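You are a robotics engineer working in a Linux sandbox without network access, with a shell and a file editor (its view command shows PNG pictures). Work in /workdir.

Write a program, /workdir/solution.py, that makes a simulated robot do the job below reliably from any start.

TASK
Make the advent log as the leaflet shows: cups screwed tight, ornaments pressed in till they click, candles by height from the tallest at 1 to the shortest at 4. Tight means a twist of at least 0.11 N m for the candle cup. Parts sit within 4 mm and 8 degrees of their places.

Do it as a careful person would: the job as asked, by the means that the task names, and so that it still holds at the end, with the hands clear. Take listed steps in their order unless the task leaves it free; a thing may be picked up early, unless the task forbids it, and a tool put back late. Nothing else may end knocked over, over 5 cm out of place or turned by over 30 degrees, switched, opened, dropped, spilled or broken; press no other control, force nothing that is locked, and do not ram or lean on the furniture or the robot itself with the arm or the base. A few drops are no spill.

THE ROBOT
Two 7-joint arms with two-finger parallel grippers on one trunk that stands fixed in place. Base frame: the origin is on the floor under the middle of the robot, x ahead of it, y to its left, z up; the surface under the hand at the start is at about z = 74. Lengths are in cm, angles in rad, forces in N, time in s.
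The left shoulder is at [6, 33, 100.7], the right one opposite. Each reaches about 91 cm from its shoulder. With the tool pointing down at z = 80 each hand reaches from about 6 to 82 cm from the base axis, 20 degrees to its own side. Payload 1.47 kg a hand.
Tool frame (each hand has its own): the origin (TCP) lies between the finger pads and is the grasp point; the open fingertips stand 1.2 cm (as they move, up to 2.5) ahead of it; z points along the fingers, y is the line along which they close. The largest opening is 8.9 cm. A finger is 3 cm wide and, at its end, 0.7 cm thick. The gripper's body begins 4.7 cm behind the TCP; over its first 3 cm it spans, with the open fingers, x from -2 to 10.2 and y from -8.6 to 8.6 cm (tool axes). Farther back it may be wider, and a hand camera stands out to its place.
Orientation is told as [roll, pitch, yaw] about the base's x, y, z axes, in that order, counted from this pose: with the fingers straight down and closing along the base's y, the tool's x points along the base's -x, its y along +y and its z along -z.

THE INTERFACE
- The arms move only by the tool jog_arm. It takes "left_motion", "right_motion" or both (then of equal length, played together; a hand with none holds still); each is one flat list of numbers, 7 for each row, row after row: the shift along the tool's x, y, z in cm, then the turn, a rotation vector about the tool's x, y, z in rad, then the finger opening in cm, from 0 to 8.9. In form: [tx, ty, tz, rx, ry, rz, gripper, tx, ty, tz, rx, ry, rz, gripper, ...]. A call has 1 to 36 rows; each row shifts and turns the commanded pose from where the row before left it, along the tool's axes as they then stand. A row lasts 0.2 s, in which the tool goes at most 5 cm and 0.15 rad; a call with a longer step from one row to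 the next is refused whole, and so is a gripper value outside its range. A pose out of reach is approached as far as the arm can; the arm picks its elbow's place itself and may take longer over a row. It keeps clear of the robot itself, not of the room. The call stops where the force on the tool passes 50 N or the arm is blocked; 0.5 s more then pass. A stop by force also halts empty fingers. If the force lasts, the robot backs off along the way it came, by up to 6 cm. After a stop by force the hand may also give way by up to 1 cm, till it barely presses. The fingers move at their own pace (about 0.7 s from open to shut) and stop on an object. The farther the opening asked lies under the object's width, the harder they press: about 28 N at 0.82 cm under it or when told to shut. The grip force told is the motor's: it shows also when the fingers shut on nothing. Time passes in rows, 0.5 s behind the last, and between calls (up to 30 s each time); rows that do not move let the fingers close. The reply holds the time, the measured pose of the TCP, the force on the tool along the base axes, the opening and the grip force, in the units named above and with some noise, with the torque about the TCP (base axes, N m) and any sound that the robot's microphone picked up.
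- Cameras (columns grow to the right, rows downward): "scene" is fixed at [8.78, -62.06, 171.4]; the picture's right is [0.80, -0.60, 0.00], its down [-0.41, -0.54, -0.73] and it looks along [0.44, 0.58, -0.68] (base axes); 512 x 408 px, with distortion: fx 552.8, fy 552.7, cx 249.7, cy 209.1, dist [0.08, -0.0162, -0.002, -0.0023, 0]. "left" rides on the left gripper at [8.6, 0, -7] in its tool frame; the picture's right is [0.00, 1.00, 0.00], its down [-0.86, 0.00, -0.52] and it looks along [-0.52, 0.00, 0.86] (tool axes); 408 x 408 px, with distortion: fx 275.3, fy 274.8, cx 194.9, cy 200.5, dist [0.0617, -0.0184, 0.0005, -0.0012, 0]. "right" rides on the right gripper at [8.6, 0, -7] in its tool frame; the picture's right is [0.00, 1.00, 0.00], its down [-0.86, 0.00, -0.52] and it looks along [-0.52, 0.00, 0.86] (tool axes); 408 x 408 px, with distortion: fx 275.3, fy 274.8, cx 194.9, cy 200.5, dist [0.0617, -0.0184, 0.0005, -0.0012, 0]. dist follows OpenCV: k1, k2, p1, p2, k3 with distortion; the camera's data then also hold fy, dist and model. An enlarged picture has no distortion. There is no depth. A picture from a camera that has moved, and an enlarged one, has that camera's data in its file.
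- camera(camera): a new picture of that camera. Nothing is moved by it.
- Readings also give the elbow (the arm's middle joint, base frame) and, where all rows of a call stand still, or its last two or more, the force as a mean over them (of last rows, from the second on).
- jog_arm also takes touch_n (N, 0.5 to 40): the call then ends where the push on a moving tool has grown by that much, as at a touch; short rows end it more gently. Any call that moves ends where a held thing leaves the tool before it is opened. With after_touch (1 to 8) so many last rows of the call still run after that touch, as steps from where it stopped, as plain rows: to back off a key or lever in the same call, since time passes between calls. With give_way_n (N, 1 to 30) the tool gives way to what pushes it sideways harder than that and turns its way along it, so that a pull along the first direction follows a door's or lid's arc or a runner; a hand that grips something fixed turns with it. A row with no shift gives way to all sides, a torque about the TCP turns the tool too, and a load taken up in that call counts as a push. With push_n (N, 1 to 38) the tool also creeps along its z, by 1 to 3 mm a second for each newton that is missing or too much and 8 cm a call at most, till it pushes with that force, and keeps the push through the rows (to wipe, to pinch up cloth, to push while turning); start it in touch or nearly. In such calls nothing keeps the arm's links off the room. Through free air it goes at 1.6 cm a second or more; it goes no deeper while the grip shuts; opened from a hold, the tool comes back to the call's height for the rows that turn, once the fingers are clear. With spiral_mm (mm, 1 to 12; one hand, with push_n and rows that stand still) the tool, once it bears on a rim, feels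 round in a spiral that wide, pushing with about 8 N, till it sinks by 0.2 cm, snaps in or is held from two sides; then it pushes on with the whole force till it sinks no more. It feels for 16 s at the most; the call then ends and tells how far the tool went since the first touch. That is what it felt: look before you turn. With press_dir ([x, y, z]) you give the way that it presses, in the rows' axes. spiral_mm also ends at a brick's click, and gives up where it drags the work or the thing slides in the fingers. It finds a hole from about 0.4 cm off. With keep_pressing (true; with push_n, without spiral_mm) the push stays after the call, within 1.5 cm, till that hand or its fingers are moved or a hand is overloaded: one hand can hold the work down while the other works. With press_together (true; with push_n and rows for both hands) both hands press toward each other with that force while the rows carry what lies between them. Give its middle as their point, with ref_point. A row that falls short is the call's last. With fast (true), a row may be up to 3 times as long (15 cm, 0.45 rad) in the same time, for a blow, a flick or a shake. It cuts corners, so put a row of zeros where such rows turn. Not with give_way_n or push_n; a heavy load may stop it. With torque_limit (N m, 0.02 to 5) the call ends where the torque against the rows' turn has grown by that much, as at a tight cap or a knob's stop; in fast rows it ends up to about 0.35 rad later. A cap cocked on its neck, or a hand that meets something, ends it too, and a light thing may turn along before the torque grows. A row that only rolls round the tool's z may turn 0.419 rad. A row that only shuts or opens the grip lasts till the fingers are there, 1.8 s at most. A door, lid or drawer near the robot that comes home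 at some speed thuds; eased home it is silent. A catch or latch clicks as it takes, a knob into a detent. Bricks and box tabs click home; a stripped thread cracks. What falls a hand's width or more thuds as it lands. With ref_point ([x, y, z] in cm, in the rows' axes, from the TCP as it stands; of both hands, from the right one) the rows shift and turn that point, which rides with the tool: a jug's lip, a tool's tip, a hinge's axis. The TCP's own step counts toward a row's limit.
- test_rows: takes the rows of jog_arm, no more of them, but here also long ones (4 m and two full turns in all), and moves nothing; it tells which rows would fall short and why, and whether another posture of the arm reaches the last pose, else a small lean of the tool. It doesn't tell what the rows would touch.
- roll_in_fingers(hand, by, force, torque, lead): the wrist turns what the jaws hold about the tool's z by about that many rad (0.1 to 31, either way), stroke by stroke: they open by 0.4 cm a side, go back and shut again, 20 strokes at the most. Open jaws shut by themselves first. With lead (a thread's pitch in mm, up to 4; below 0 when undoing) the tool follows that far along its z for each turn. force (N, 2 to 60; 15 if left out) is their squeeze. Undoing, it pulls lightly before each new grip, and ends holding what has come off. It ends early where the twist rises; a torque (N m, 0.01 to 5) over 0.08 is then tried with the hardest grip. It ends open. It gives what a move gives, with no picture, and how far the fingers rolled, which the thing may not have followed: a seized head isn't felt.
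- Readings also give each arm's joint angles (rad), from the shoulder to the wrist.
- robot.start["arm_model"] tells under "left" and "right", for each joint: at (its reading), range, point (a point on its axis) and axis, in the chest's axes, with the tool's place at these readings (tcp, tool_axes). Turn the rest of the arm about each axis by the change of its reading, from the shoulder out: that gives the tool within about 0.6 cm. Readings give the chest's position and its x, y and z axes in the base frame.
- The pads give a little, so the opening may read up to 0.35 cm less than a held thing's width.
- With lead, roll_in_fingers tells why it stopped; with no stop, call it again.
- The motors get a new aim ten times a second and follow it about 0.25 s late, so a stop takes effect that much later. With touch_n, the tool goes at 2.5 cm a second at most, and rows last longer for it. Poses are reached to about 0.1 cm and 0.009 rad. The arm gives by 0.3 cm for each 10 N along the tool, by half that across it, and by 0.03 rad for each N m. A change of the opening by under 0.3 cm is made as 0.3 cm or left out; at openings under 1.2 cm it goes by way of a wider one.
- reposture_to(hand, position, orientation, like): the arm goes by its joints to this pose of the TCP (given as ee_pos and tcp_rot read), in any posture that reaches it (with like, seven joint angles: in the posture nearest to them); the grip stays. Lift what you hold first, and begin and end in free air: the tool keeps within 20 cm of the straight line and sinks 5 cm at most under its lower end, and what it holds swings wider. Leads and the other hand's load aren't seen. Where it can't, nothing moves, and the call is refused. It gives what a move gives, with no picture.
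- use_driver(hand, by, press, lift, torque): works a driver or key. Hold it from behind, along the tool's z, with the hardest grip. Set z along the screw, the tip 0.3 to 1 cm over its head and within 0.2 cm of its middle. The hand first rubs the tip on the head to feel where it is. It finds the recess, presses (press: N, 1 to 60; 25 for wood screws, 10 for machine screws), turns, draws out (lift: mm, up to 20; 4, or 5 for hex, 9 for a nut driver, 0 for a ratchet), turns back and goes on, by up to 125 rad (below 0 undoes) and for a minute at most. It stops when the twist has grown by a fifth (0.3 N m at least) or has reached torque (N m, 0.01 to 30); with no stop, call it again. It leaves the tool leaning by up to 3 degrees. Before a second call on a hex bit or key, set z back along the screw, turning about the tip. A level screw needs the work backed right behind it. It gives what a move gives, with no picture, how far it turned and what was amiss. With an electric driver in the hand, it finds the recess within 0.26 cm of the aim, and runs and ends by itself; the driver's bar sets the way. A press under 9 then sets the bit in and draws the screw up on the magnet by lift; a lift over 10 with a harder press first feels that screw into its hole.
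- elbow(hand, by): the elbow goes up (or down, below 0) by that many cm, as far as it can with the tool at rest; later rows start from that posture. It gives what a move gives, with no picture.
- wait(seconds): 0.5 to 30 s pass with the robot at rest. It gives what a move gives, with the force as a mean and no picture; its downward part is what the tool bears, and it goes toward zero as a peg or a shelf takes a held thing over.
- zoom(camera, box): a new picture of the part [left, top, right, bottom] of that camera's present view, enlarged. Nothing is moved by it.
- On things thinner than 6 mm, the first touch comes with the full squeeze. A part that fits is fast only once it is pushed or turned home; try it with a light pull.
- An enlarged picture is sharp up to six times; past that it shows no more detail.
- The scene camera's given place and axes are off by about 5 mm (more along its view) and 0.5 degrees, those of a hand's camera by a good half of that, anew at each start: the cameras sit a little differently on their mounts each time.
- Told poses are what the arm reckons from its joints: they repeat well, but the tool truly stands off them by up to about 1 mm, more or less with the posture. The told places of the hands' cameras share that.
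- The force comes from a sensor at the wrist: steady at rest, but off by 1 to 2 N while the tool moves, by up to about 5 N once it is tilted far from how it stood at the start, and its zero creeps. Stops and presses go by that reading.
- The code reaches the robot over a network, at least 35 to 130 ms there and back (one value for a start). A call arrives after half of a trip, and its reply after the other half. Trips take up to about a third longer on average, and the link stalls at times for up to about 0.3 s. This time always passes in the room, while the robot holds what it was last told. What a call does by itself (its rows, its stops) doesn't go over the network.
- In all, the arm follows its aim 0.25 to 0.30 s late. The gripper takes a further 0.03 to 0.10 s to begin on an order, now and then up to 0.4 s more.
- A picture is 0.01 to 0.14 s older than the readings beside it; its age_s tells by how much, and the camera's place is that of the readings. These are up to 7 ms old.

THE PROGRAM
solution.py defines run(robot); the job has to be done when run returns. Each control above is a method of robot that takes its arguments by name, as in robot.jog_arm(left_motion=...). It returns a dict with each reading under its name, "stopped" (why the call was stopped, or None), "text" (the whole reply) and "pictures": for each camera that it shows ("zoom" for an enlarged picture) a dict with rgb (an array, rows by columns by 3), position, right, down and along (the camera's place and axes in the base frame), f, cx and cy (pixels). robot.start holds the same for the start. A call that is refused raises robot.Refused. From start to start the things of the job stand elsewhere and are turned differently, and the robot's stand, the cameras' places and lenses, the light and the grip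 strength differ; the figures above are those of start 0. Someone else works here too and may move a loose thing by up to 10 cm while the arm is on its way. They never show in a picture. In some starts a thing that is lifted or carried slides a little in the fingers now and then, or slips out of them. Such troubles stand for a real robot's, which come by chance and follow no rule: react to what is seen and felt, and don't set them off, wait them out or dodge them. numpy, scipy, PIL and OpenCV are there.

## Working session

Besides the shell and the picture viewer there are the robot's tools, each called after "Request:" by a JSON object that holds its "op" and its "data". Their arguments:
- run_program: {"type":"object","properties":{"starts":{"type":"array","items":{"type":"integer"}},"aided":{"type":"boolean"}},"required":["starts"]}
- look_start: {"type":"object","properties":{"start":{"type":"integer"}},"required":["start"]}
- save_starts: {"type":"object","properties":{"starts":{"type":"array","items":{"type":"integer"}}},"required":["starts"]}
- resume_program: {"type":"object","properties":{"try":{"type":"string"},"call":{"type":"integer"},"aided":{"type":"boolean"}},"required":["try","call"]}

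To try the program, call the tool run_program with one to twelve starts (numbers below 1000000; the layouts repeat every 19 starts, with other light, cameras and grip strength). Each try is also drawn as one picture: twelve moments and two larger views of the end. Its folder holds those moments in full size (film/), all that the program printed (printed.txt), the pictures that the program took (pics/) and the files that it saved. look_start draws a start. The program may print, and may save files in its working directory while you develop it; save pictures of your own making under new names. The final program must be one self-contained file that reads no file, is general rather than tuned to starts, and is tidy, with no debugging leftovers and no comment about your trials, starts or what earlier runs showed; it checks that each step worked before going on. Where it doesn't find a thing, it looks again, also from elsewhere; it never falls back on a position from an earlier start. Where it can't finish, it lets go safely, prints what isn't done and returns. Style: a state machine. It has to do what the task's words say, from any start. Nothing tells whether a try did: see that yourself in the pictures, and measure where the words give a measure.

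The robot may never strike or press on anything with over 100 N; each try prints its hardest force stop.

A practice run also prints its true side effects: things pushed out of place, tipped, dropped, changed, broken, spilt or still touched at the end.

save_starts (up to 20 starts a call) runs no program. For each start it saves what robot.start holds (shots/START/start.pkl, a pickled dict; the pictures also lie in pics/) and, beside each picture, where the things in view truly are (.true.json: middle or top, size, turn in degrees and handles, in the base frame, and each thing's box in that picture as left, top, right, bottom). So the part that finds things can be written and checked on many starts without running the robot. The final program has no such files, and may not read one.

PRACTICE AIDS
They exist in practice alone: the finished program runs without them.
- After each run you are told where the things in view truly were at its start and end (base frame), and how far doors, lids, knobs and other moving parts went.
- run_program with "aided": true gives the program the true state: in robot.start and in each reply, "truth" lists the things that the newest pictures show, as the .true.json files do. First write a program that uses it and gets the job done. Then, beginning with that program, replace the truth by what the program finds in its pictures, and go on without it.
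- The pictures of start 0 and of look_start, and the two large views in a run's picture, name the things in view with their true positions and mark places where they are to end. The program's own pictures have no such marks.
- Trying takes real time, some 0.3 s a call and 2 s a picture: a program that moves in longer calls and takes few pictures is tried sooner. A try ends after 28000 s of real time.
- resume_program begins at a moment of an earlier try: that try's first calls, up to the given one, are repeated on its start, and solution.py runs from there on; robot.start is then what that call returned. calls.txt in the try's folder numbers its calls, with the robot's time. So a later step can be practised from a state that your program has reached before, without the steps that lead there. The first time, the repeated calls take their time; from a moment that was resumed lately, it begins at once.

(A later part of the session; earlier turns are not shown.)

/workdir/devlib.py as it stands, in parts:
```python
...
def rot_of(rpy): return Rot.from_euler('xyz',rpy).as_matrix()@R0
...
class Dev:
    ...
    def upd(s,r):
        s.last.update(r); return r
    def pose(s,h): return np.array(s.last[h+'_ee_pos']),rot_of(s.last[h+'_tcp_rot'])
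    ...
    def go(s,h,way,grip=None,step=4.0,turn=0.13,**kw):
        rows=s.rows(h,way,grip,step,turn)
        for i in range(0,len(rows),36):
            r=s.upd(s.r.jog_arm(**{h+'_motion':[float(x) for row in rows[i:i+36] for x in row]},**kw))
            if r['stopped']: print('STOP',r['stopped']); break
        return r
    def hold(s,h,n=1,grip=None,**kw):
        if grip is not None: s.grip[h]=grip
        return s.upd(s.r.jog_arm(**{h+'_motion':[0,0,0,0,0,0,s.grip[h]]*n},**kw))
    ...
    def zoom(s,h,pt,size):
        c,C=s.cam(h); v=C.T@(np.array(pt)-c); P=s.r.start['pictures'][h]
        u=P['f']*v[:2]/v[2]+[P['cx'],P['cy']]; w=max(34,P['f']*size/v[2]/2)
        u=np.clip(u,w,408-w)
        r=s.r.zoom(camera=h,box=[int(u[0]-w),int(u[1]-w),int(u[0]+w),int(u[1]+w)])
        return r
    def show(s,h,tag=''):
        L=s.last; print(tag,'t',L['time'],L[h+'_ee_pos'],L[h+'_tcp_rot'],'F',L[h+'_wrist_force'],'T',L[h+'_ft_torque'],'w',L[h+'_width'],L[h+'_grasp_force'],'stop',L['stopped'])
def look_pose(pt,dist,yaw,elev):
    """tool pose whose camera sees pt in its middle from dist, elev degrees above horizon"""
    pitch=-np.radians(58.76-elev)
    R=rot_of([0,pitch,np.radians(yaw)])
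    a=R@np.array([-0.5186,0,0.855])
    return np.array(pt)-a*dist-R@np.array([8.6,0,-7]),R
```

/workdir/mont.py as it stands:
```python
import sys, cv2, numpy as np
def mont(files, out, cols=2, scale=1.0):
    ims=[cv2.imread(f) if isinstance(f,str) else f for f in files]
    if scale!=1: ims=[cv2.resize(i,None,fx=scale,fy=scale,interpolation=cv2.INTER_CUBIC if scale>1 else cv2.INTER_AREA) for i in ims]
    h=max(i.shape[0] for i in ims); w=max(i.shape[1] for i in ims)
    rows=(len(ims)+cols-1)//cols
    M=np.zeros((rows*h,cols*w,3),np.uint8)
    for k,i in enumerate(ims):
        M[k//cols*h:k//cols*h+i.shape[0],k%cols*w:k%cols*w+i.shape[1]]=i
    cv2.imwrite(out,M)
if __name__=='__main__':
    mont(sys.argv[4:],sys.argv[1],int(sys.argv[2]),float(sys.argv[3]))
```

```bash
cd /workdir; ls runs/*/pics | tail -60 | grep png | tr '\n' ' '; cat runs/003*/printed.txt | cut -c1-900; cat runs/003*/calls.txt | cut -c1-150
```

```text
000_left.png 000_right.png 000_scene.png 001_zoom.png 002_zoom.png 003_zoom.png 004_zoom.png 005_zoom.png 006_zoom.png 007_zoom.png 008_zoom.png 000_left.png 000_right.png 000_scene.png 002_right.png 004_zoom.png 005_zoom.png 006_zoom.png 007_zoom.png 011_zoom.png 012_zoom.png 015_zoom.png 016_zoom.png 017_zoom.png time: 3.0
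left_ee_pos: [25.51, 54.97, 103.24]
left_tcp_rot: [0.002, -0.002, -0.002]
left_wrist_force: [0.0, 0.0, 0.2]
left_ft_torque: [0.01, 0.0, 0.0]
left_width: 8.88
left_grasp_force: 0.1
left_joint angles: [-0.71, -0.648, -0.101, 2.419, -0.063, 1.367, 2.361]
left_elbow: [-4.59, 24.59, 127.2]
right_ee_pos: [52.1, -17.1, 92.1]
right_tcp_rot: [-0.002, 0.001, 0.0]
right_wrist_force: [0.3, 0.1, -0.1]
right_ft_torque: [-0.02, 0.03, 0.01]
right_width: 8.88
right_grasp_force: 0.2
right_joint angles: [-1.536, -0.511, 1.709, 2.018, 0.565, 1.121, 3.061]
right_elbow: [10.7, -17.9, 125.9]
right joints allow a turn about the tool's z of: [0.175, -6.283]
chest position: [0.01, -0.02, 100.71]
chest axes: [[1.0, 0.0001, -0.0001], [-0.0001, 1.0, 0.0], [0.0001, 0.0, 1.0]]
dict_keys([]) 3.484792470932007
None
dict_keys(['stopped', 'text', 'taken', 'truth', 'pictures']) taken 4.132808208465576
{'position': array([ 43.43, -17.  ,  99.05]), 'right': array([-9.e-04,  1.e+00, -3.e-04]), 'down': array([0.8565, 0.0009, 0.5162]), 'along': array([ 5.162e-01,  3.000e-04, -8.564e-01]), 'f': 275.3, 'cx': 194.9, 'cy': 200.5, 'fy': 274.8, 'dist': array([ 0.0617, -0.0184,  0.0005, -0.0012,  0.    ]), 'model': 'radial', 'age_s': 0.041}
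[{'name': 'log slice', 'centre': [66.1, 6.5, 76.6], 'size': [21.6, 21.6, 5.3], 'yaw': -88.0, 'tilt': 0, 'foot_top_z': [74.0, 79.3]}, {'name': 'tallest candle', 'centre': [71.6, 31.5, 80.6], 'size': [2.0, 2.0, 12.5], 'yaw': 86.0, 'tilt': 0, 'foot_top_z': [74.4, 86.9]}, {'name': 'tall candle', 'centre': [71.2, 25.6, 79.4], 'size': [2.0, 2.0, 10.0], 'yaw': 86.0, 'tilt': 0, 'foot_top_z': [74.4, 84.4]}, {'name': 'short candle', 'centre': [76.9, 33.9, 77.7], 'size': [2.0, 2.0, 7.5], 'yaw': -1.0, 'tilt': 0, 'foot_top_z': [74.0, 81.5]}, {'name': 'shortest candle', 'centre': [65.1, 32.0, 76.9], 'size': [2.0, 2.0, 5.0], 'yaw': 86.0, 'tilt': 0, 'foot_top_z': [74.4, 79.4]}, {'name': 'candle cup', 'centre': [57.9, 41.0, 77.0], 'size': [3.0, 3.0, 2.8], 'yaw': 76.0, 'tilt': 0, 'foot_top_z': [75.6, 78.4]}, {'name': 'candle cup', 'centre': [58.6, 24.2, 77.0], 'size': [3.0, 3.0, 2.8], 'yaw': -83.0, 'tilt'
[ 50.47636392 -17.          86.94791377]
 t 4.7 [50.41, -17.0, 86.94] [0.004, -0.595, -0.002] F [-0.2, 0.4, -0.1] T [-0.06, -0.05, -0.03] w 8.88 0.1 stop None
{'position': array([ 39.36, -16.97,  87.81]), 'right': array([-4.0e-04,  1.0e+00,  5.4e-03]), 'down': array([ 0.417 , -0.0047,  0.9089]), 'along': array([ 0.9089,  0.0026, -0.417 ]), 'f': 1538.4, 'cx': -193.7, 'cy': 254.2, 'age_s': 0.027} 6.463465690612793
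{'position': array([ 39.37, -16.97,  87.81]), 'right': array([-3.0e-04,  1.0e+00,  5.4e-03]), 'down': array([ 0.4172, -0.0048,  0.9088]), 'along': array([ 0.9088,  0.0025, -0.4172]), 'f': 1604.7, 'cx': 616.7, 'cy': 270.8, 'age_s': 0.044} 6.888787269592285
{'position': array([ 39.37, -16.96,  87.81]), 'right': array([-3.0e-04,  1.0e+00,  5.3e-03]), 'down': array([ 0.4173, -0.0046,  0.9088]), 'along': array([ 0.9088,  0.0025, -0.4173]), 'f': 1144.3, 'cx': 191.1, 'cy': -39.7, 'age_s': 0.017} 7.255161762237549
{'position': array([ 39.38, -16.95,  87.82]), 'right': array([-5.0e-04,  1.0e+00,  5.2e-03]), 'down': array([ 0.4173, -0.0045,  0.9088]), 'along': array([ 0.9088,  0.0026, -0.4173]), 'f': 1654.6, 'cx': -96.0, 'cy': 20.9, 'age_s': 0.044} 7.622828006744385
[68.27905752  6.5        96.31210771]
 t 10.6 [61.27, 13.57, 98.91] [-0.004, 0.318, 0.0] F [0.2, 0.4, 0.4] T [-0.06, 0.02, 0.0] w 8.88 0.1 stop None
[49.47636392 32.         86.94791377]
 t 14.1 [49.47, 32.07, 87.1] [0.007, -0.59, -0.008] F [-0.3, -0.9, -0.2] T [0.12, -0.08, 0.08] w 8.88 0.1 stop None
22.394234657287598
1 3.0 s jog_arm
2 3.1 s camera
3 4.7 s jog_arm
4 4.8 s zoom
5 4.8 s zoom
6 4.8 s zoom
7 4.9 s zoom
8 6.5 s jog_arm
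9 10.6 s jog_arm
10 10.6 s zoom
11 10.7 s zoom
12 14.1 s jog_arm
13 14.1 s zoom
14 14.2 s zoom
15 14.2 s zoom
```

```bash
cd /workdir; python3 mont.py v/a.png 4 1 runs/003*/pics/0{04,05,06,07,15,16,17,11}_zoom.png
```

```text
(no output)
```

View /workdir/v/a.png

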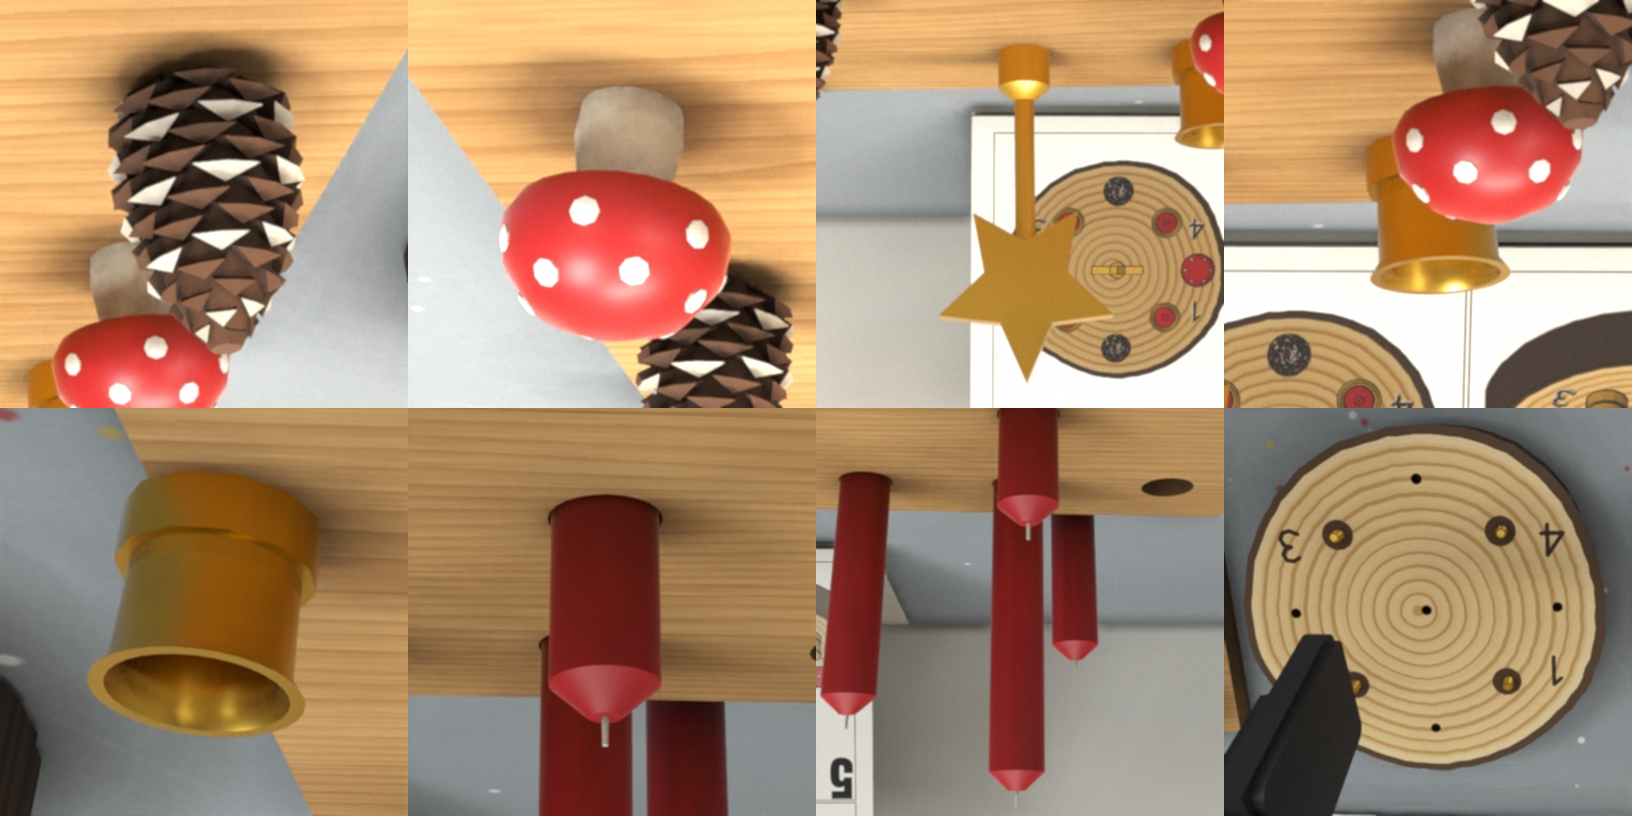

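View /workdir/runs/003_start0/film.png

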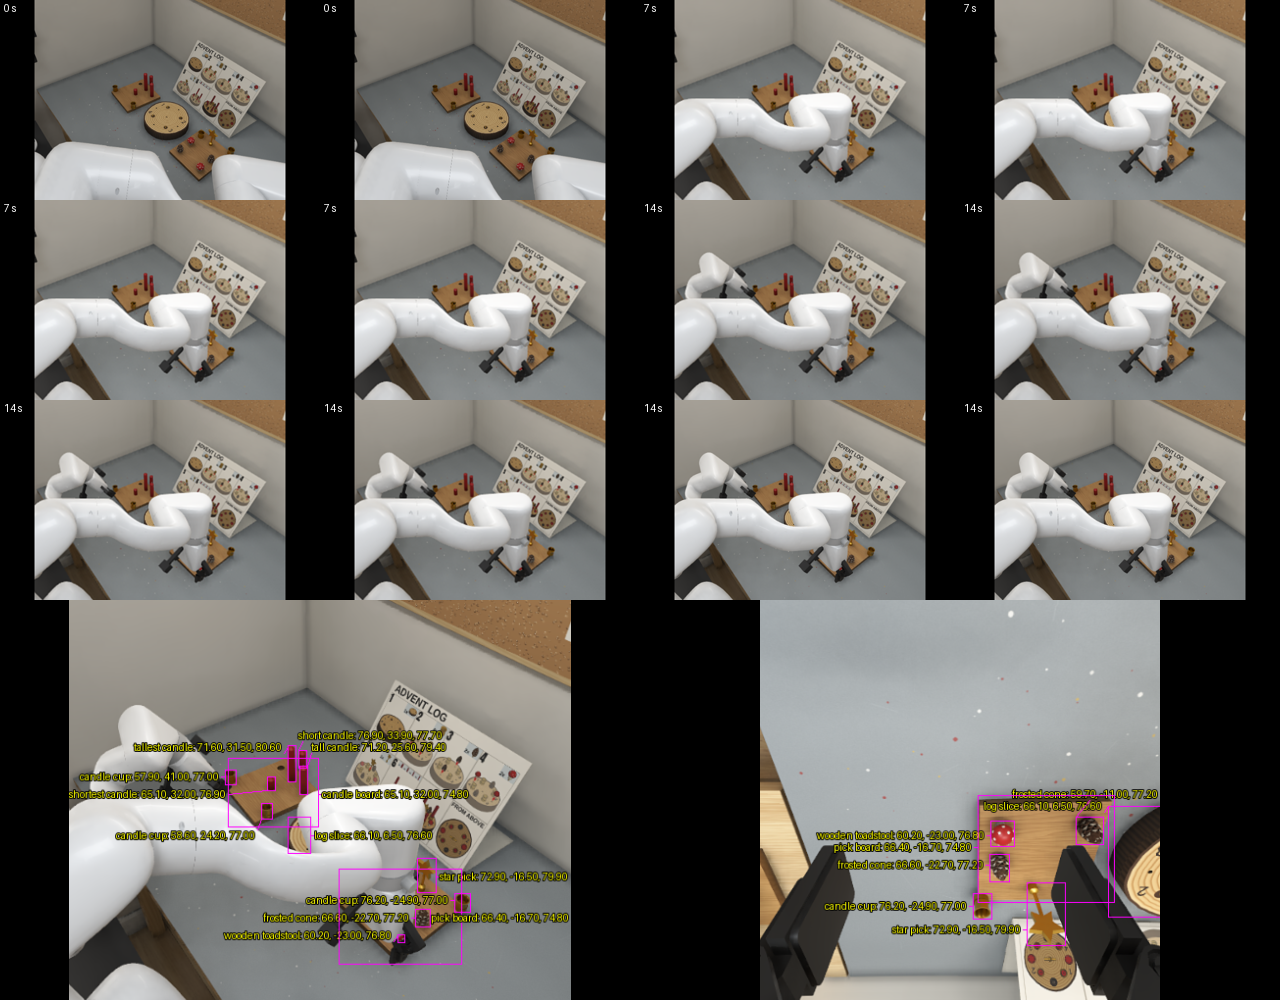

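```bash
cd /workdir
cat >> devlib.py <<'E'
def keep(d,h,r,tag):
    P=dict(list(r['pictures'].values())[0]); P['hand']=h; P['tag']=tag
    for k in ('left','right'):
        P[k+'_pos']=d.last[k+'_ee_pos']; P[k+'_rot']=d.last[k+'_tcp_rot']; P[k+'_w']=d.last[k+'_width']; P[k+'_q']=d.last[k+'_joint angles']
    P['truth']=r.get('truth'); d.pics.append(P); pickle.dump(d.pics,open('views.pkl','wb'))
def via(d,h,p,yaw,pitch=0,z=None):
    p0,R=d.pose(h); y0=getattr(d,'yaw'+h,0); n=int(abs(yaw-y0)//60)+1
    way=[(p0+(np.array(p)-p0)*(i+1)/n,rot_of([0,np.radians(pitch),np.radians(y0+(yaw-y0)*(i+1)/n)])) for i in range(n)]
    setattr(d,'yaw'+h,yaw); return d.go(h,way)
E
cat > exp.py <<'E'
def run(robot):
    d=Dev(robot)
    L=np.array([66.1,6.5,78.5])
    for h,s in (('right',1),('left',-1)):
        for yaw,dist,el in ((40,30,59),(90,30,59),(140,30,55),(60,22,45),(90,22,59)):
            p,R=look_pose(L,dist,s*yaw,el)
            via(d,h,p,s*yaw,el-58.76); d.hold(h,2); print(p.round(1),d.last[h+'_ee_pos'],d.last[h+'_tcp_rot'],d.last[h+'_joint angles'])
            keep(d,h,d.zoom(h,L,22),'log')
        via(d,h,[40,-s*35,100],s*90)
    # each other's gripper
    via(d,'right',[45,-12,97],0+20)
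    for w in (8.9,5,3,0):
        d.hold('right',5,w)
        if w==8.9:
            p,R=look_pose([43,-12,106],42,-70,0); via(d,'left',p,-70,-58.76); d.show('left')
        d.show('right'); keep(d,'left',d.zoom('left',[45,-12,106],32),'grip')
    via(d,'right',[45,-12,97],110)
    for w in (0,3,5,8.9):
        d.hold('right',5,w)
        d.show('right'); keep(d,'left',d.zoom('left',[45,-12,106],32),'grip')
    rows=d.rows('right',[([90,-12,85],None)]); print(robot.test_rows(right_motion=[float(x) for r in rows for x in r]))
    rows=d.rows('right',[([60,-12,85],None)]); print(robot.test_rows(right_motion=[float(x) for r in rows for x in r]))
E
cat devlib.py exp.py > solution.py
```

```text
(no output)
```

Request:
{"op": "run_program", "data": {"starts": [0]}}

```text
start 0: the program ran to its end; ended at 66 s after 53 calls; force stops 0; side effects: none; picture: runs/004_start0/film.png
truly, at the start (base frame, cm): log slice middle [66.1, 6.5, 76.6], turned -88.0 degrees; tallest candle middle [71.6, 31.5, 80.6], turned 86.0 degrees; tall candle middle [71.2, 25.6, 79.4], turned 86.0 degrees; short candle middle [76.9, 33.9, 77.7], turned -1.0 degrees; shortest candle middle [65.1, 32.0, 76.9], turned 86.0 degrees; candle cup middle [57.9, 41.0, 77.0], turned 76.0 degrees; candle cup middle [58.6, 24.2, 77.0], turned -83.0 degrees; candle cup middle [72.7, -10.5, 77.0], turned 92.0 degrees; candle cup middle [76.2, -24.9, 77.0], turned -107.0 degrees; frosted cone middle [59.7, -11.0, 77.2], turned -88.0 degrees; frosted cone middle [66.6, -22.7, 77.2], turned -88.0 degrees; wooden toadstool middle [66.2, -10.7, 76.8], turned -88.0 degrees; wooden toadstool middle [60.2, -23.0, 76.8], turned -88.0 degrees; star pick middle [72.9, -16.5, 79.9],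 turned -88.0 degrees; two-hook tree half middle [70.3, -69.9, 85.0], turned -90.0 degrees
truly, at the end (base frame, cm): log slice middle [66.1, 6.5, 76.6], turned -88.0 degrees; tallest candle middle [71.6, 31.5, 80.6], turned 86.0 degrees; short candle middle [76.9, 33.9, 77.7], turned -1.0 degrees; shortest candle middle [65.1, 32.0, 76.9], turned 86.0 degrees; candle cup middle [57.9, 41.0, 77.0], turned 76.0 degrees; candle cup middle [58.6, 24.2, 77.0], turned -83.0 degrees; candle cup middle [72.7, -10.5, 77.0], turned 92.0 degrees; candle cup middle [76.2, -24.9, 77.0], turned -107.0 degrees; frosted cone middle [59.7, -11.0, 77.2], turned -88.0 degrees; frosted cone middle [66.6, -22.7, 77.2], turned -88.0 degrees; wooden toadstool middle [66.2, -10.7, 76.8], turned -88.0 degrees; wooden toadstool middle [60.2, -23.0, 76.8], turned -88.0 degrees; star pick middle [72.9, -16.5, 79.9], turned -88.0 degrees; pick board middle [66.4, -16.7, 74.8], turned -88.0 degrees
061]
[66.1 -0.4 97.2] [66.08, -0.41, 97.22] [0.002, 0.002, 1.572] [0.412, 0.937, 0.246, 0.639, -0.199, 1.583, 2.128]
[72.4  1.3 96.7] [66.68, -0.23, 97.07] [-0.002, 0.0, 1.663] [0.45, 1.072, 0.218, 0.391, -0.194, 1.686, 2.012]
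[63.3  1.7 89.3] [63.32, 1.67, 89.35] [0.005, -0.241, 1.052] [0.319, 0.614, 0.25, 1.485, -0.019, 0.853, 2.609]
[66.1  3.7 90.3] [66.09, 3.75, 90.3] [0.0, 0.007, 1.569] [0.478, 1.066, 0.229, 0.604, -0.206, 1.489, 2.18]
[60.8 10.9 97.2] [60.87, 10.98, 97.13] [0.0, 0.007, -0.696] [-0.079, 0.487, 0.606, 1.464, -0.283, 1.286, 2.998]
[66.1 13.4 97.2] [66.04, 13.4, 97.21] [0.002, 0.006, -1.576] [-0.127, 0.682, 0.707, 1.208, -0.435, 1.398, 2.105]
[72.4 11.7 96.7] [71.13, 12.05, 96.79] [-0.004, -0.051, -2.265] [0.175, 1.115, 0.672, 0.37, -0.555, 1.745, 1.288]
[63.3 11.3 89.3] [63.36, 11.31, 89.28] [-0.004, -0.241, -1.051] [-0.262, 0.522, 0.675, 1.749, -0.216, 0.799, 2.546]
[66.1  9.3 90.3] [65.99, 9.32, 90.29] [0.003, 0.007, -1.564] [-0.023, 0.752, 0.618, 1.274, -0.438, 1.248, 2.182]
 t 48.0 [32.2, 17.74, 109.76] [-0.005, -1.028, -1.224] F [-0.2, -0.1, 0.0] T [0.01, -0.07, 0.01] w 8.88 0.1 stop None
 t 48.0 [45.03, -12.05, 97.1] [0.0, 0.003, 0.347] F [-0.1, 0.1, -0.1] T [-0.02, -0.01, 0.0] w 8.88 0.0 stop None
 t 50.0 [45.03, -12.05, 97.1] [0.0, 0.003, 0.347] F [0.0, 0.1, -0.2] T [-0.01, -0.01, -0.01] w 5.0 0.0 stop None
 t 51.9 [45.03, -12.06, 97.1] [0.0, 0.003, 0.347] F [0.0, 0.0, -0.2] T [-0.01, 0.0, 0.0] w 3.0 0.1 stop None
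 t 54.0 [45.03, -12.06, 97.1] [0.0, 0.003, 0.347] F [0.0, 0.1, -0.2] T [-0.02, 0.0, 0.0] w 0.0 22.8 stop None
 t 59.1 [45.04, -12.03, 96.96] [-0.004, 0.002, 1.92] F [-0.4, 0.1, -0.2] T [-0.01, -0.07, 0.0] w 0.0 23.0 stop None
 t 61.1 [45.05, -12.04, 96.96] [0.002, -0.006, 1.92] F [-0.3, 0.0, -0.1] T [0.0, -0.04, 0.0] w 3.0 0.1 stop None
 t 63.4 [45.05, -12.04, 96.96] [0.002, -0.006, 1.92] F [-0.2, -0.1, -0.1] T [0.02, -0.03, 0.0] w 5.0 0.1 stop None
 t 65.5 [45.05, -12.04, 96.96] [0.002, -0.006, 1.92] F [-0.2, 0.1, -0.1] T [-0.01, -0.04, 0.0] w 8.88 0.0 stop None
{'stopped': None, 'text': 'right hand would fall short: row 8, 9, 10, 11, 12 (row 8: the arm is stretched; short by 1.1 cm and 0.0 rad; no clear posture reaches the last pose from here)', 'right hand would fall short': 'row 8, 9, 10, 11, 12 (row 8: the arm is stretched; short by 1.1 cm and 0.0 rad; no clear posture reaches the last pose from here)', 'pictures': {}}
{'stopped': None, 'text': 'every row is in reach', 'every row is in reach': '', 'pictures': {}}
```

```bash
cd /workdir; cat runs/004*/printed.txt | cut -c1-400|head -12; python3 mont.py v/a.png 4 1 $(ls runs/004*/pics/*zoom.png | tail -8)
```

```text
[60.8  2.1 97.2] [60.84, 2.04, 97.23] [0.003, 0.0, 0.696] [0.475, 0.679, 0.159, 1.073, -0.098, 1.396, 3.061]
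[66.1 -0.4 97.2] [66.08, -0.41, 97.22] [0.002, 0.002, 1.572] [0.412, 0.937, 0.246, 0.639, -0.199, 1.583, 2.128]
[72.4  1.3 96.7] [66.68, -0.23, 97.07] [-0.002, 0.0, 1.663] [0.45, 1.072, 0.218, 0.391, -0.194, 1.686, 2.012]
[63.3  1.7 89.3] [63.32, 1.67, 89.35] [0.005, -0.241, 1.052] [0.319, 0.614, 0.25, 1.485, -0.019, 0.853, 2.609]
[66.1  3.7 90.3] [66.09, 3.75, 90.3] [0.0, 0.007, 1.569] [0.478, 1.066, 0.229, 0.604, -0.206, 1.489, 2.18]
[60.8 10.9 97.2] [60.87, 10.98, 97.13] [0.0, 0.007, -0.696] [-0.079, 0.487, 0.606, 1.464, -0.283, 1.286, 2.998]
[66.1 13.4 97.2] [66.04, 13.4, 97.21] [0.002, 0.006, -1.576] [-0.127, 0.682, 0.707, 1.208, -0.435, 1.398, 2.105]
[72.4 11.7 96.7] [71.13, 12.05, 96.79] [-0.004, -0.051, -2.265] [0.175, 1.115, 0.672, 0.37, -0.555, 1.745, 1.288]
[63.3 11.3 89.3] [63.36, 11.31, 89.28] [-0.004, -0.241, -1.051] [-0.262, 0.522, 0.675, 1.749, -0.216, 0.799, 2.546]
[66.1  9.3 90.3] [65.99, 9.32, 90.29] [0.003, 0.007, -1.564] [-0.023, 0.752, 0.618, 1.274, -0.438, 1.248, 2.182]
 t 48.0 [32.2, 17.74, 109.76] [-0.005, -1.028, -1.224] F [-0.2, -0.1, 0.0] T [0.01, -0.07, 0.01] w 8.88 0.1 stop None
 t 48.0 [45.03, -12.05, 97.1] [0.0, 0.003, 0.347] F [-0.1, 0.1, -0.1] T [-0.02, -0.01, 0.0] w 8.88 0.0 stop None
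```

View /workdir/v/a.png

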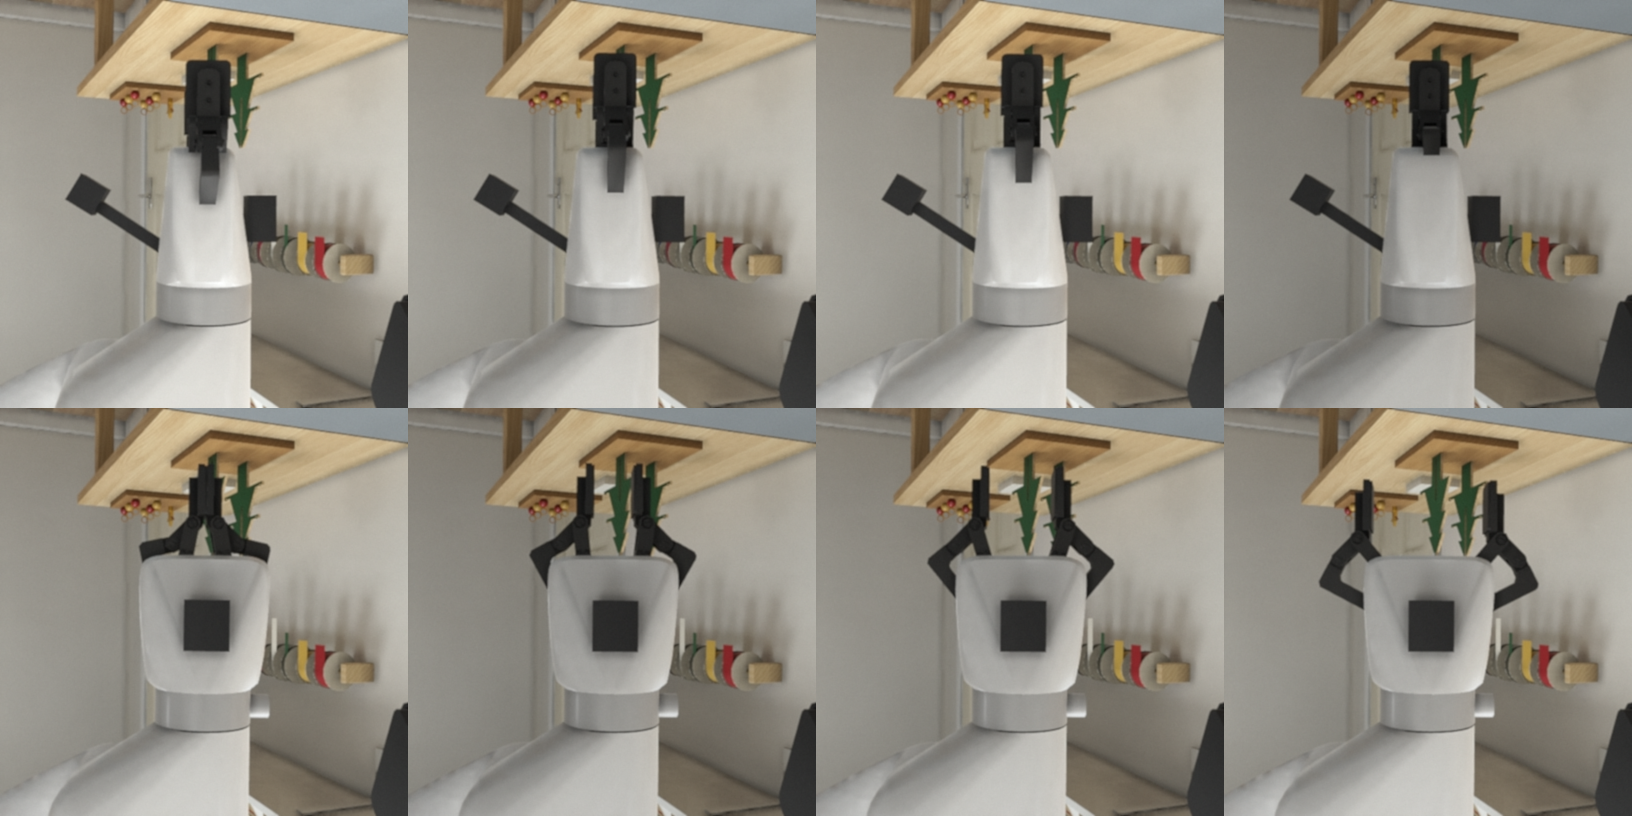

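```bash
cd /workdir; ls runs/004*/; cat > t1.py <<'E'
from devlib import *
import cv2
from mont import mont
V=pickle.load(open('runs/004_start0/views.pkl','rb'))
G=[v for v in V if v['tag']=='grip']
def rect(v,ax):
    p=np.array(v['right_pos']);R=rot_of(v['right_rot'])
    u,w=np.meshgrid(np.arange(-12,12,0.04),np.arange(-21,4,0.04))
    P=np.zeros(u.shape+(3,)); P[...,ax]=u; P[...,2]=w
    X=(P@R.T+p-v['position'])@np.array([v['right'],v['down'],v['along']]).T
    m=(X[...,:2]/X[...,2:]*v['f']+[v['cx'],v['cy']]).astype(np.float32)
    im=cv2.remap(v['rgb'][...,::-1].copy(),m[...,0],m[...,1],cv2.INTER_CUBIC)
    im=(255*(im/255.)**0.6).astype(np.uint8)
    for k in range(-12,12,1):
        x=int((k+12)/0.04)
        for j in range(-21,4): cv2.circle(im,(x,int((j+21)/0.04)),1,(0,0,255) if k%5==0 or j%5==0 else (0,200,0),-1)
        if k%2==0: cv2.putText(im,str(k),(x-6,620),0,0.4,(255,0,0))
    for j in range(-20,4,2): cv2.putText(im,str(j),(0,int((j+21)/0.04)+4),0,0.4,(255,0,0))
    return im
mont([rect(G[2],0),rect(G[5],1),rect(G[6],1),rect(G[7],1)],'v/a.png',2)
E
python3 t1.py
```

```text
calls.txt
film
film.png
pics
printed.txt
solution.py
views.pkl
```

View /workdir/v/a.png

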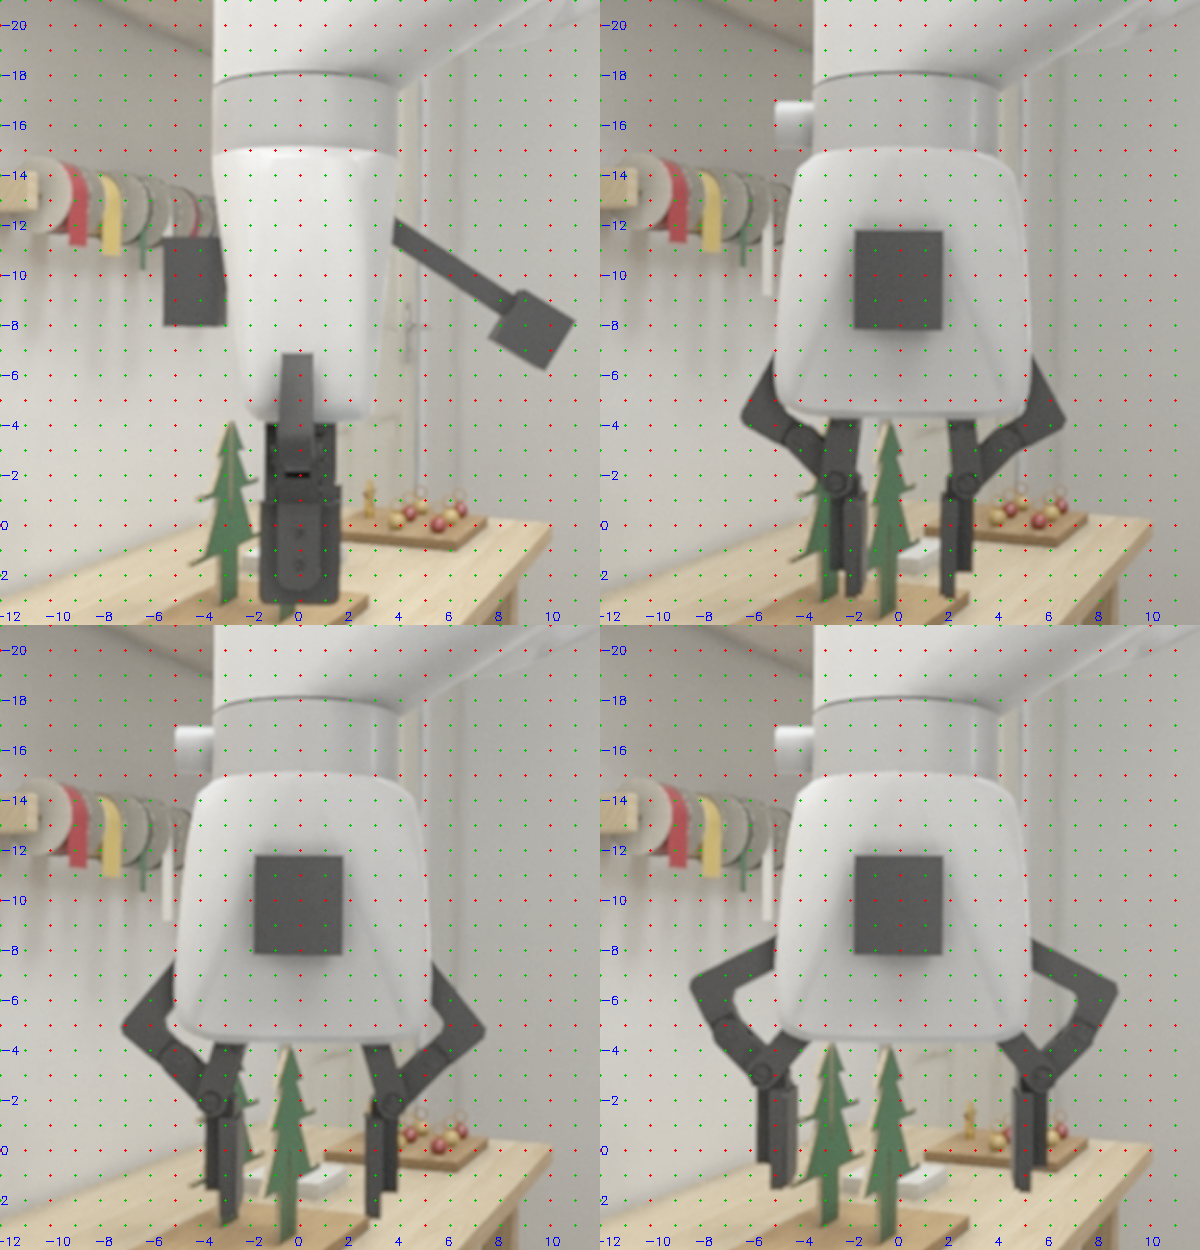

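```bash
cd /workdir
cat > t2.py <<'E'
from devlib import *
import cv2
from mont import mont
from scipy.optimize import least_squares
V=[v for v in pickle.load(open('runs/004_start0/views.pkl','rb')) if v['tag']=='log']
def camof(v,x=np.zeros(6)):
    C=np.array([v['right'],v['down'],v['along']]).T
    u,_,w=np.linalg.svd(C);C=u@w
    return v['position']+C@x[:3],C@Rot.from_rotvec(x[3:]).as_matrix()
def proj(v,P,x=np.zeros(6)):
    c,C=camof(v,x);X=(P-c)@C;return X[...,:2]/X[...,2:]*v['f']+[v['cx'],v['cy']]
a=np.radians(2+np.arange(4)*90)
P0=np.array([[66.1,6.5,78.5]]+[[66.1+8*np.cos(t),6.5+8*np.sin(t),78.5] for t in a]+[[66.1+6.8*np.cos(t+np.pi/4),6.5+6.8*np.sin(t+np.pi/4),78.5] for t in a])
obs=[];ims=[]
for i,v in enumerate(V):
    im=v['rgb'].astype(np.float32); g=im[...,0]; bg=cv2.medianBlur(v['rgb'][...,0].copy(),61).astype(np.float32)
    m=(g<0.6*np.maximum(bg,np.percentile(g,70))).astype(np.uint8)
    cs,_=cv2.findContours(m,cv2.RETR_LIST,cv2.CHAIN_APPROX_NONE); out=v['rgb'][...,::-1].copy()
    U=proj(v,P0)
    for k,u in enumerate(U):
        best=None
        for c in cs:
            if len(c)<12: continue
            e=cv2.fitEllipse(cv2.convexHull(c)) if len(cv2.convexHull(c))>4 else None
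            if e is None: continue
            sz=max(e[1])*np.linalg.norm(P0[k]-v['position'])/v['f']
            if np.hypot(*(e[0]-u))<22 and (0.35<sz<0.9 if k<5 else 1.4<sz<2.2): best=e,sz,c
        if best:
            e,sz,c=best; mm=np.zeros_like(m); cv2.fillConvexPoly(mm,cv2.convexHull(c),1); M=cv2.moments(mm)
            cen=np.array([M['m10']/M['m00'],M['m01']/M['m00']])
            obs.append((i,k,cen,sz)); cv2.ellipse(out,e,(0,255,0),1)
    ims.append(out)
mont(ims[:8],'v/a.png',4)
def res(x,off=0):
    P=x[12:].reshape(-1,3); r=[]
    for i,k,c,_ in obs:
        v=V[i]; h=0 if v['hand']=='right' else 6
        r.append((proj(v,P[k],x[h:h+6])-c-off)/v['f']*25*(1 if k<5 else .3))
    return np.r_[np.ravel(r)/0.02,x[:3]/.3,x[6:9]/.3,x[3:6]/.005,x[9:12]/.005]
s=least_squares(res,np.r_[np.zeros(12),P0.ravel()],loss='soft_l1')
np.set_printoptions(precision=3,suppress=True,linewidth=150)
print(s.x[:12].reshape(2,6)); P=s.x[12:].reshape(-1,3);print(P); d=P-P[0]; print(np.hypot(d[:,0],d[:,1]),np.degrees(np.arctan2(d[:,1],d[:,0])))
r=res(s.x)[:-12].reshape(-1,2)*0.02; print(r.std(), len(obs)); print(np.sqrt(np.diag(np.linalg.inv(s.jac.T@s.jac)))[:15])
print([ (k,round(np.median([o[3] for o in obs if o[1]==k]),2)) for k in range(9)])
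E
python3 t2.py
```

```text
[[-0.137  0.064 -0.293  0.002  0.001  0.001]
 [-0.038  0.052 -0.58  -0.005  0.002 -0.007]]
[[66.091  6.496 78.443]
 [73.864  6.771 78.438]
 [65.83  14.266 78.429]
 [58.313  6.25  78.456]
 [66.34  -1.269 78.452]
 [70.657 11.243 78.401]
 [61.26  10.931 78.414]
 [61.568  1.583 78.422]
 [70.967  1.891 78.406]]
[0.    7.777 7.774 7.782 7.769 6.586 6.559 6.678 6.706] [   0.       2.024   91.926 -178.19   -88.164   46.119  137.452 -132.638  -43.363]
0.0071156914888154035 90
[0.03  0.046 0.087 0.001 0.001 0.003 0.032 0.046 0.089 0.001 0.001 0.003 0.012 0.011 0.045]
[(0, np.float64(0.55)), (1, np.float64(0.57)), (2, np.float64(0.57)), (3, np.float64(0.61)), (4, np.float64(0.57)), (5, np.float64(1.74)), (6, np.float64(1.75)), (7, np.float64(1.76)), (8, np.float64(1.74))]
```

View /workdir/v/a.png

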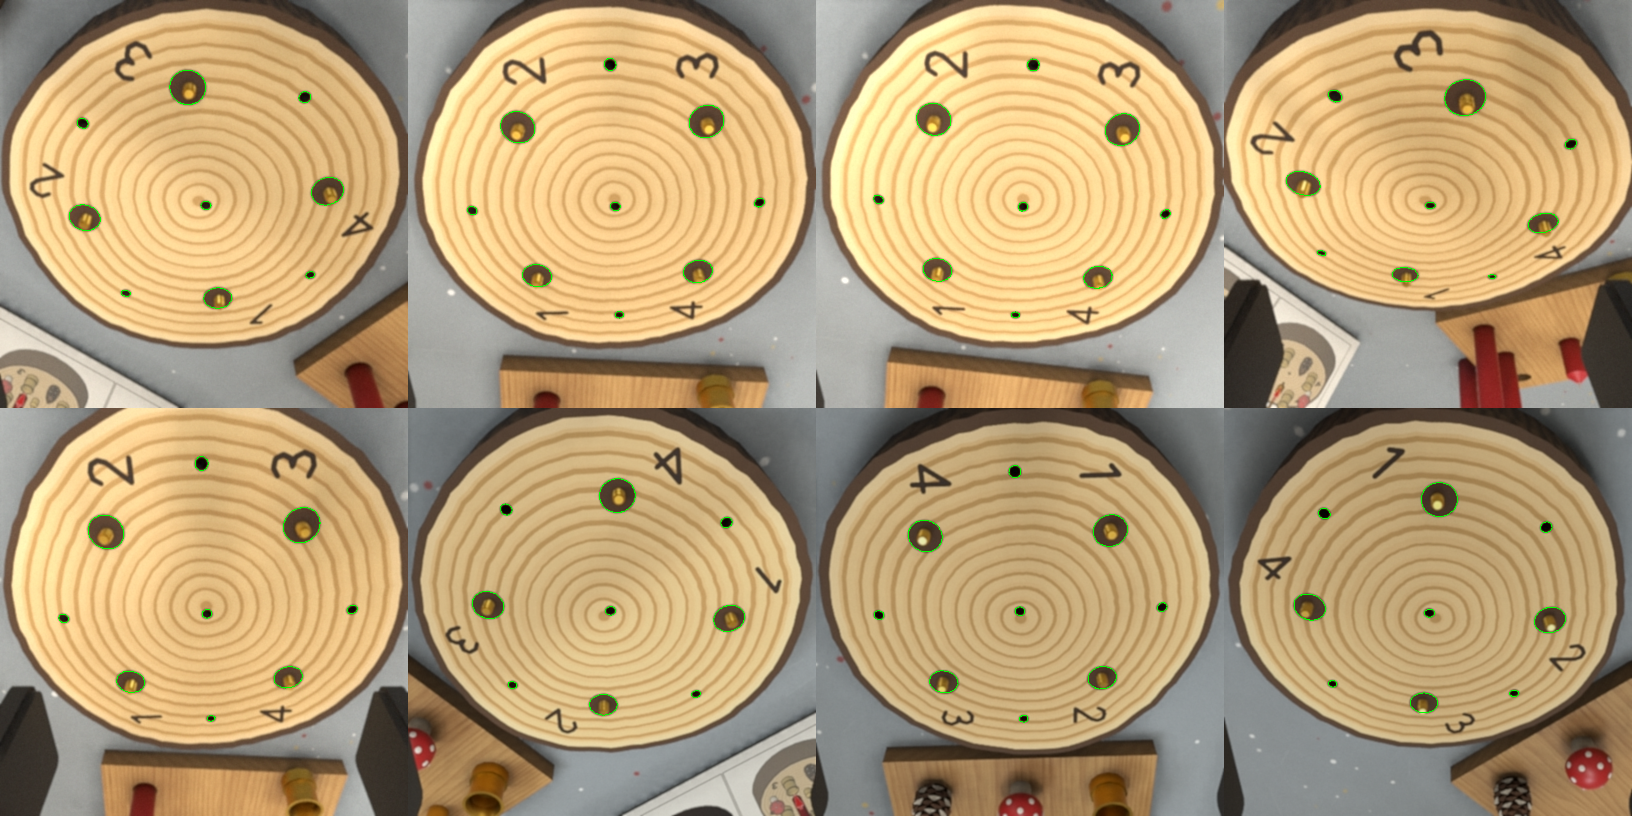

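```bash
cd /workdir
cat >> devlib.py <<'E'
def extra(r):
    return [l for l in r['text'].split('\n') if not l.startswith(('left_','right_','chest','time','right joints','left joints'))]
def exact(d,h,p,R=None,grip=None,step=4):
    R=d.pose(h)[1] if R is None else R
    d.go(h,[(p,R)],grip,step=step); d.hold(h,1)
    if np.linalg.norm(d.pose(h)[0]-p)>0.03: d.go(h,[(p,R)])
def tru(r,name): print('   truth',[(t['centre'],t['yaw'],t['tilt']) for t in r.get('truth') or [] if name in t['name']])
E
cat > exp.py <<'E'
def run(robot):
    d=Dev(robot); h='right'
    p,R=look_pose([62,2,80],30,-20,15); via(d,'left',p+[0,0,10],-20,15-58.76);d.go('left',[(p,R)]); d.show('left')
    def snap(pt,sz=7,name=None):
        r=d.zoom('left',pt,sz); keep(d,'left',r,'side')
        if name: tru(r,name)
    def own():
        p,R=d.pose(h); keep(d,h,d.zoom(h,p+R@[0,0,2],8),'own')
    def rep(tag,r): d.upd(r); d.show(h,tag); print('   ',extra(r))
    def pick(xy,z,w,yaw=90):
        via(d,h,[*xy,92],yaw); exact(d,h,np.array([*xy,z+4]),rot_of([0,0,np.radians(yaw)]),w+1.5); exact(d,h,np.array([*xy,z]))
        rep('grip',d.hold(h,1,0)); rep('lift',d.go(h,[([*xy,z+2],None)],step=0.5)); d.go(h,[([*xy,92],None)]); own()
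    pick([72.7,-10.5],78.45,3)
    S=[61.568,1.583]
    via(d,h,[*S,86],90); exact(d,h,np.array([*S,83]),rot_of([0,0,np.pi/2])); d.show(h,'above'); snap([*S,80.5],7,'cup')
    rep('touch',d.go(h,[([*S,81],None)],step=0.15,touch_n=3)); snap([*S,80.5],7,'cup')
    rep('push',d.hold(h,5,push_n=5)); snap([*S,80.5],7,'cup')
    for i in range(3):
        r=robot.roll_in_fingers(hand=h,by=12,lead=1.0,torque=0.16); rep('roll',r); snap([*S,80.5],7,'cup')
        if 'twist' in r['text'] or r['stopped']: break
    d.go(h,[([*S,92],None)],4.5)
    for xy,z,w,H,nm in (([59.7,-11.0],78.9,2.9,[58.313,6.25],'cone'),([66.2,-10.7],79.5,3.3,[66.34,-1.269],'toad')):
        pick(xy,z,w)
        via(d,h,[*H,88],90); exact(d,h,np.array([*H,z+2.9+2]),rot_of([0,0,np.pi/2])); d.show(h,'above'); snap([*H,81],8,nm)
        rep('touch',d.go(h,[([*H,z+2.5],None)],step=0.15,touch_n=3)); snap([*H,81],8,nm)
        for f in (8,15,25):
            rep('push%d'%f,d.hold(h,6,push_n=f))
        snap([*H,81],8,nm)
        d.hold(h,1,w+1.2); d.go(h,[([*H,92],None)]); snap([*H,81],8,nm)
E
cat devlib.py exp.py > solution.py
```

```text
(no output)
```

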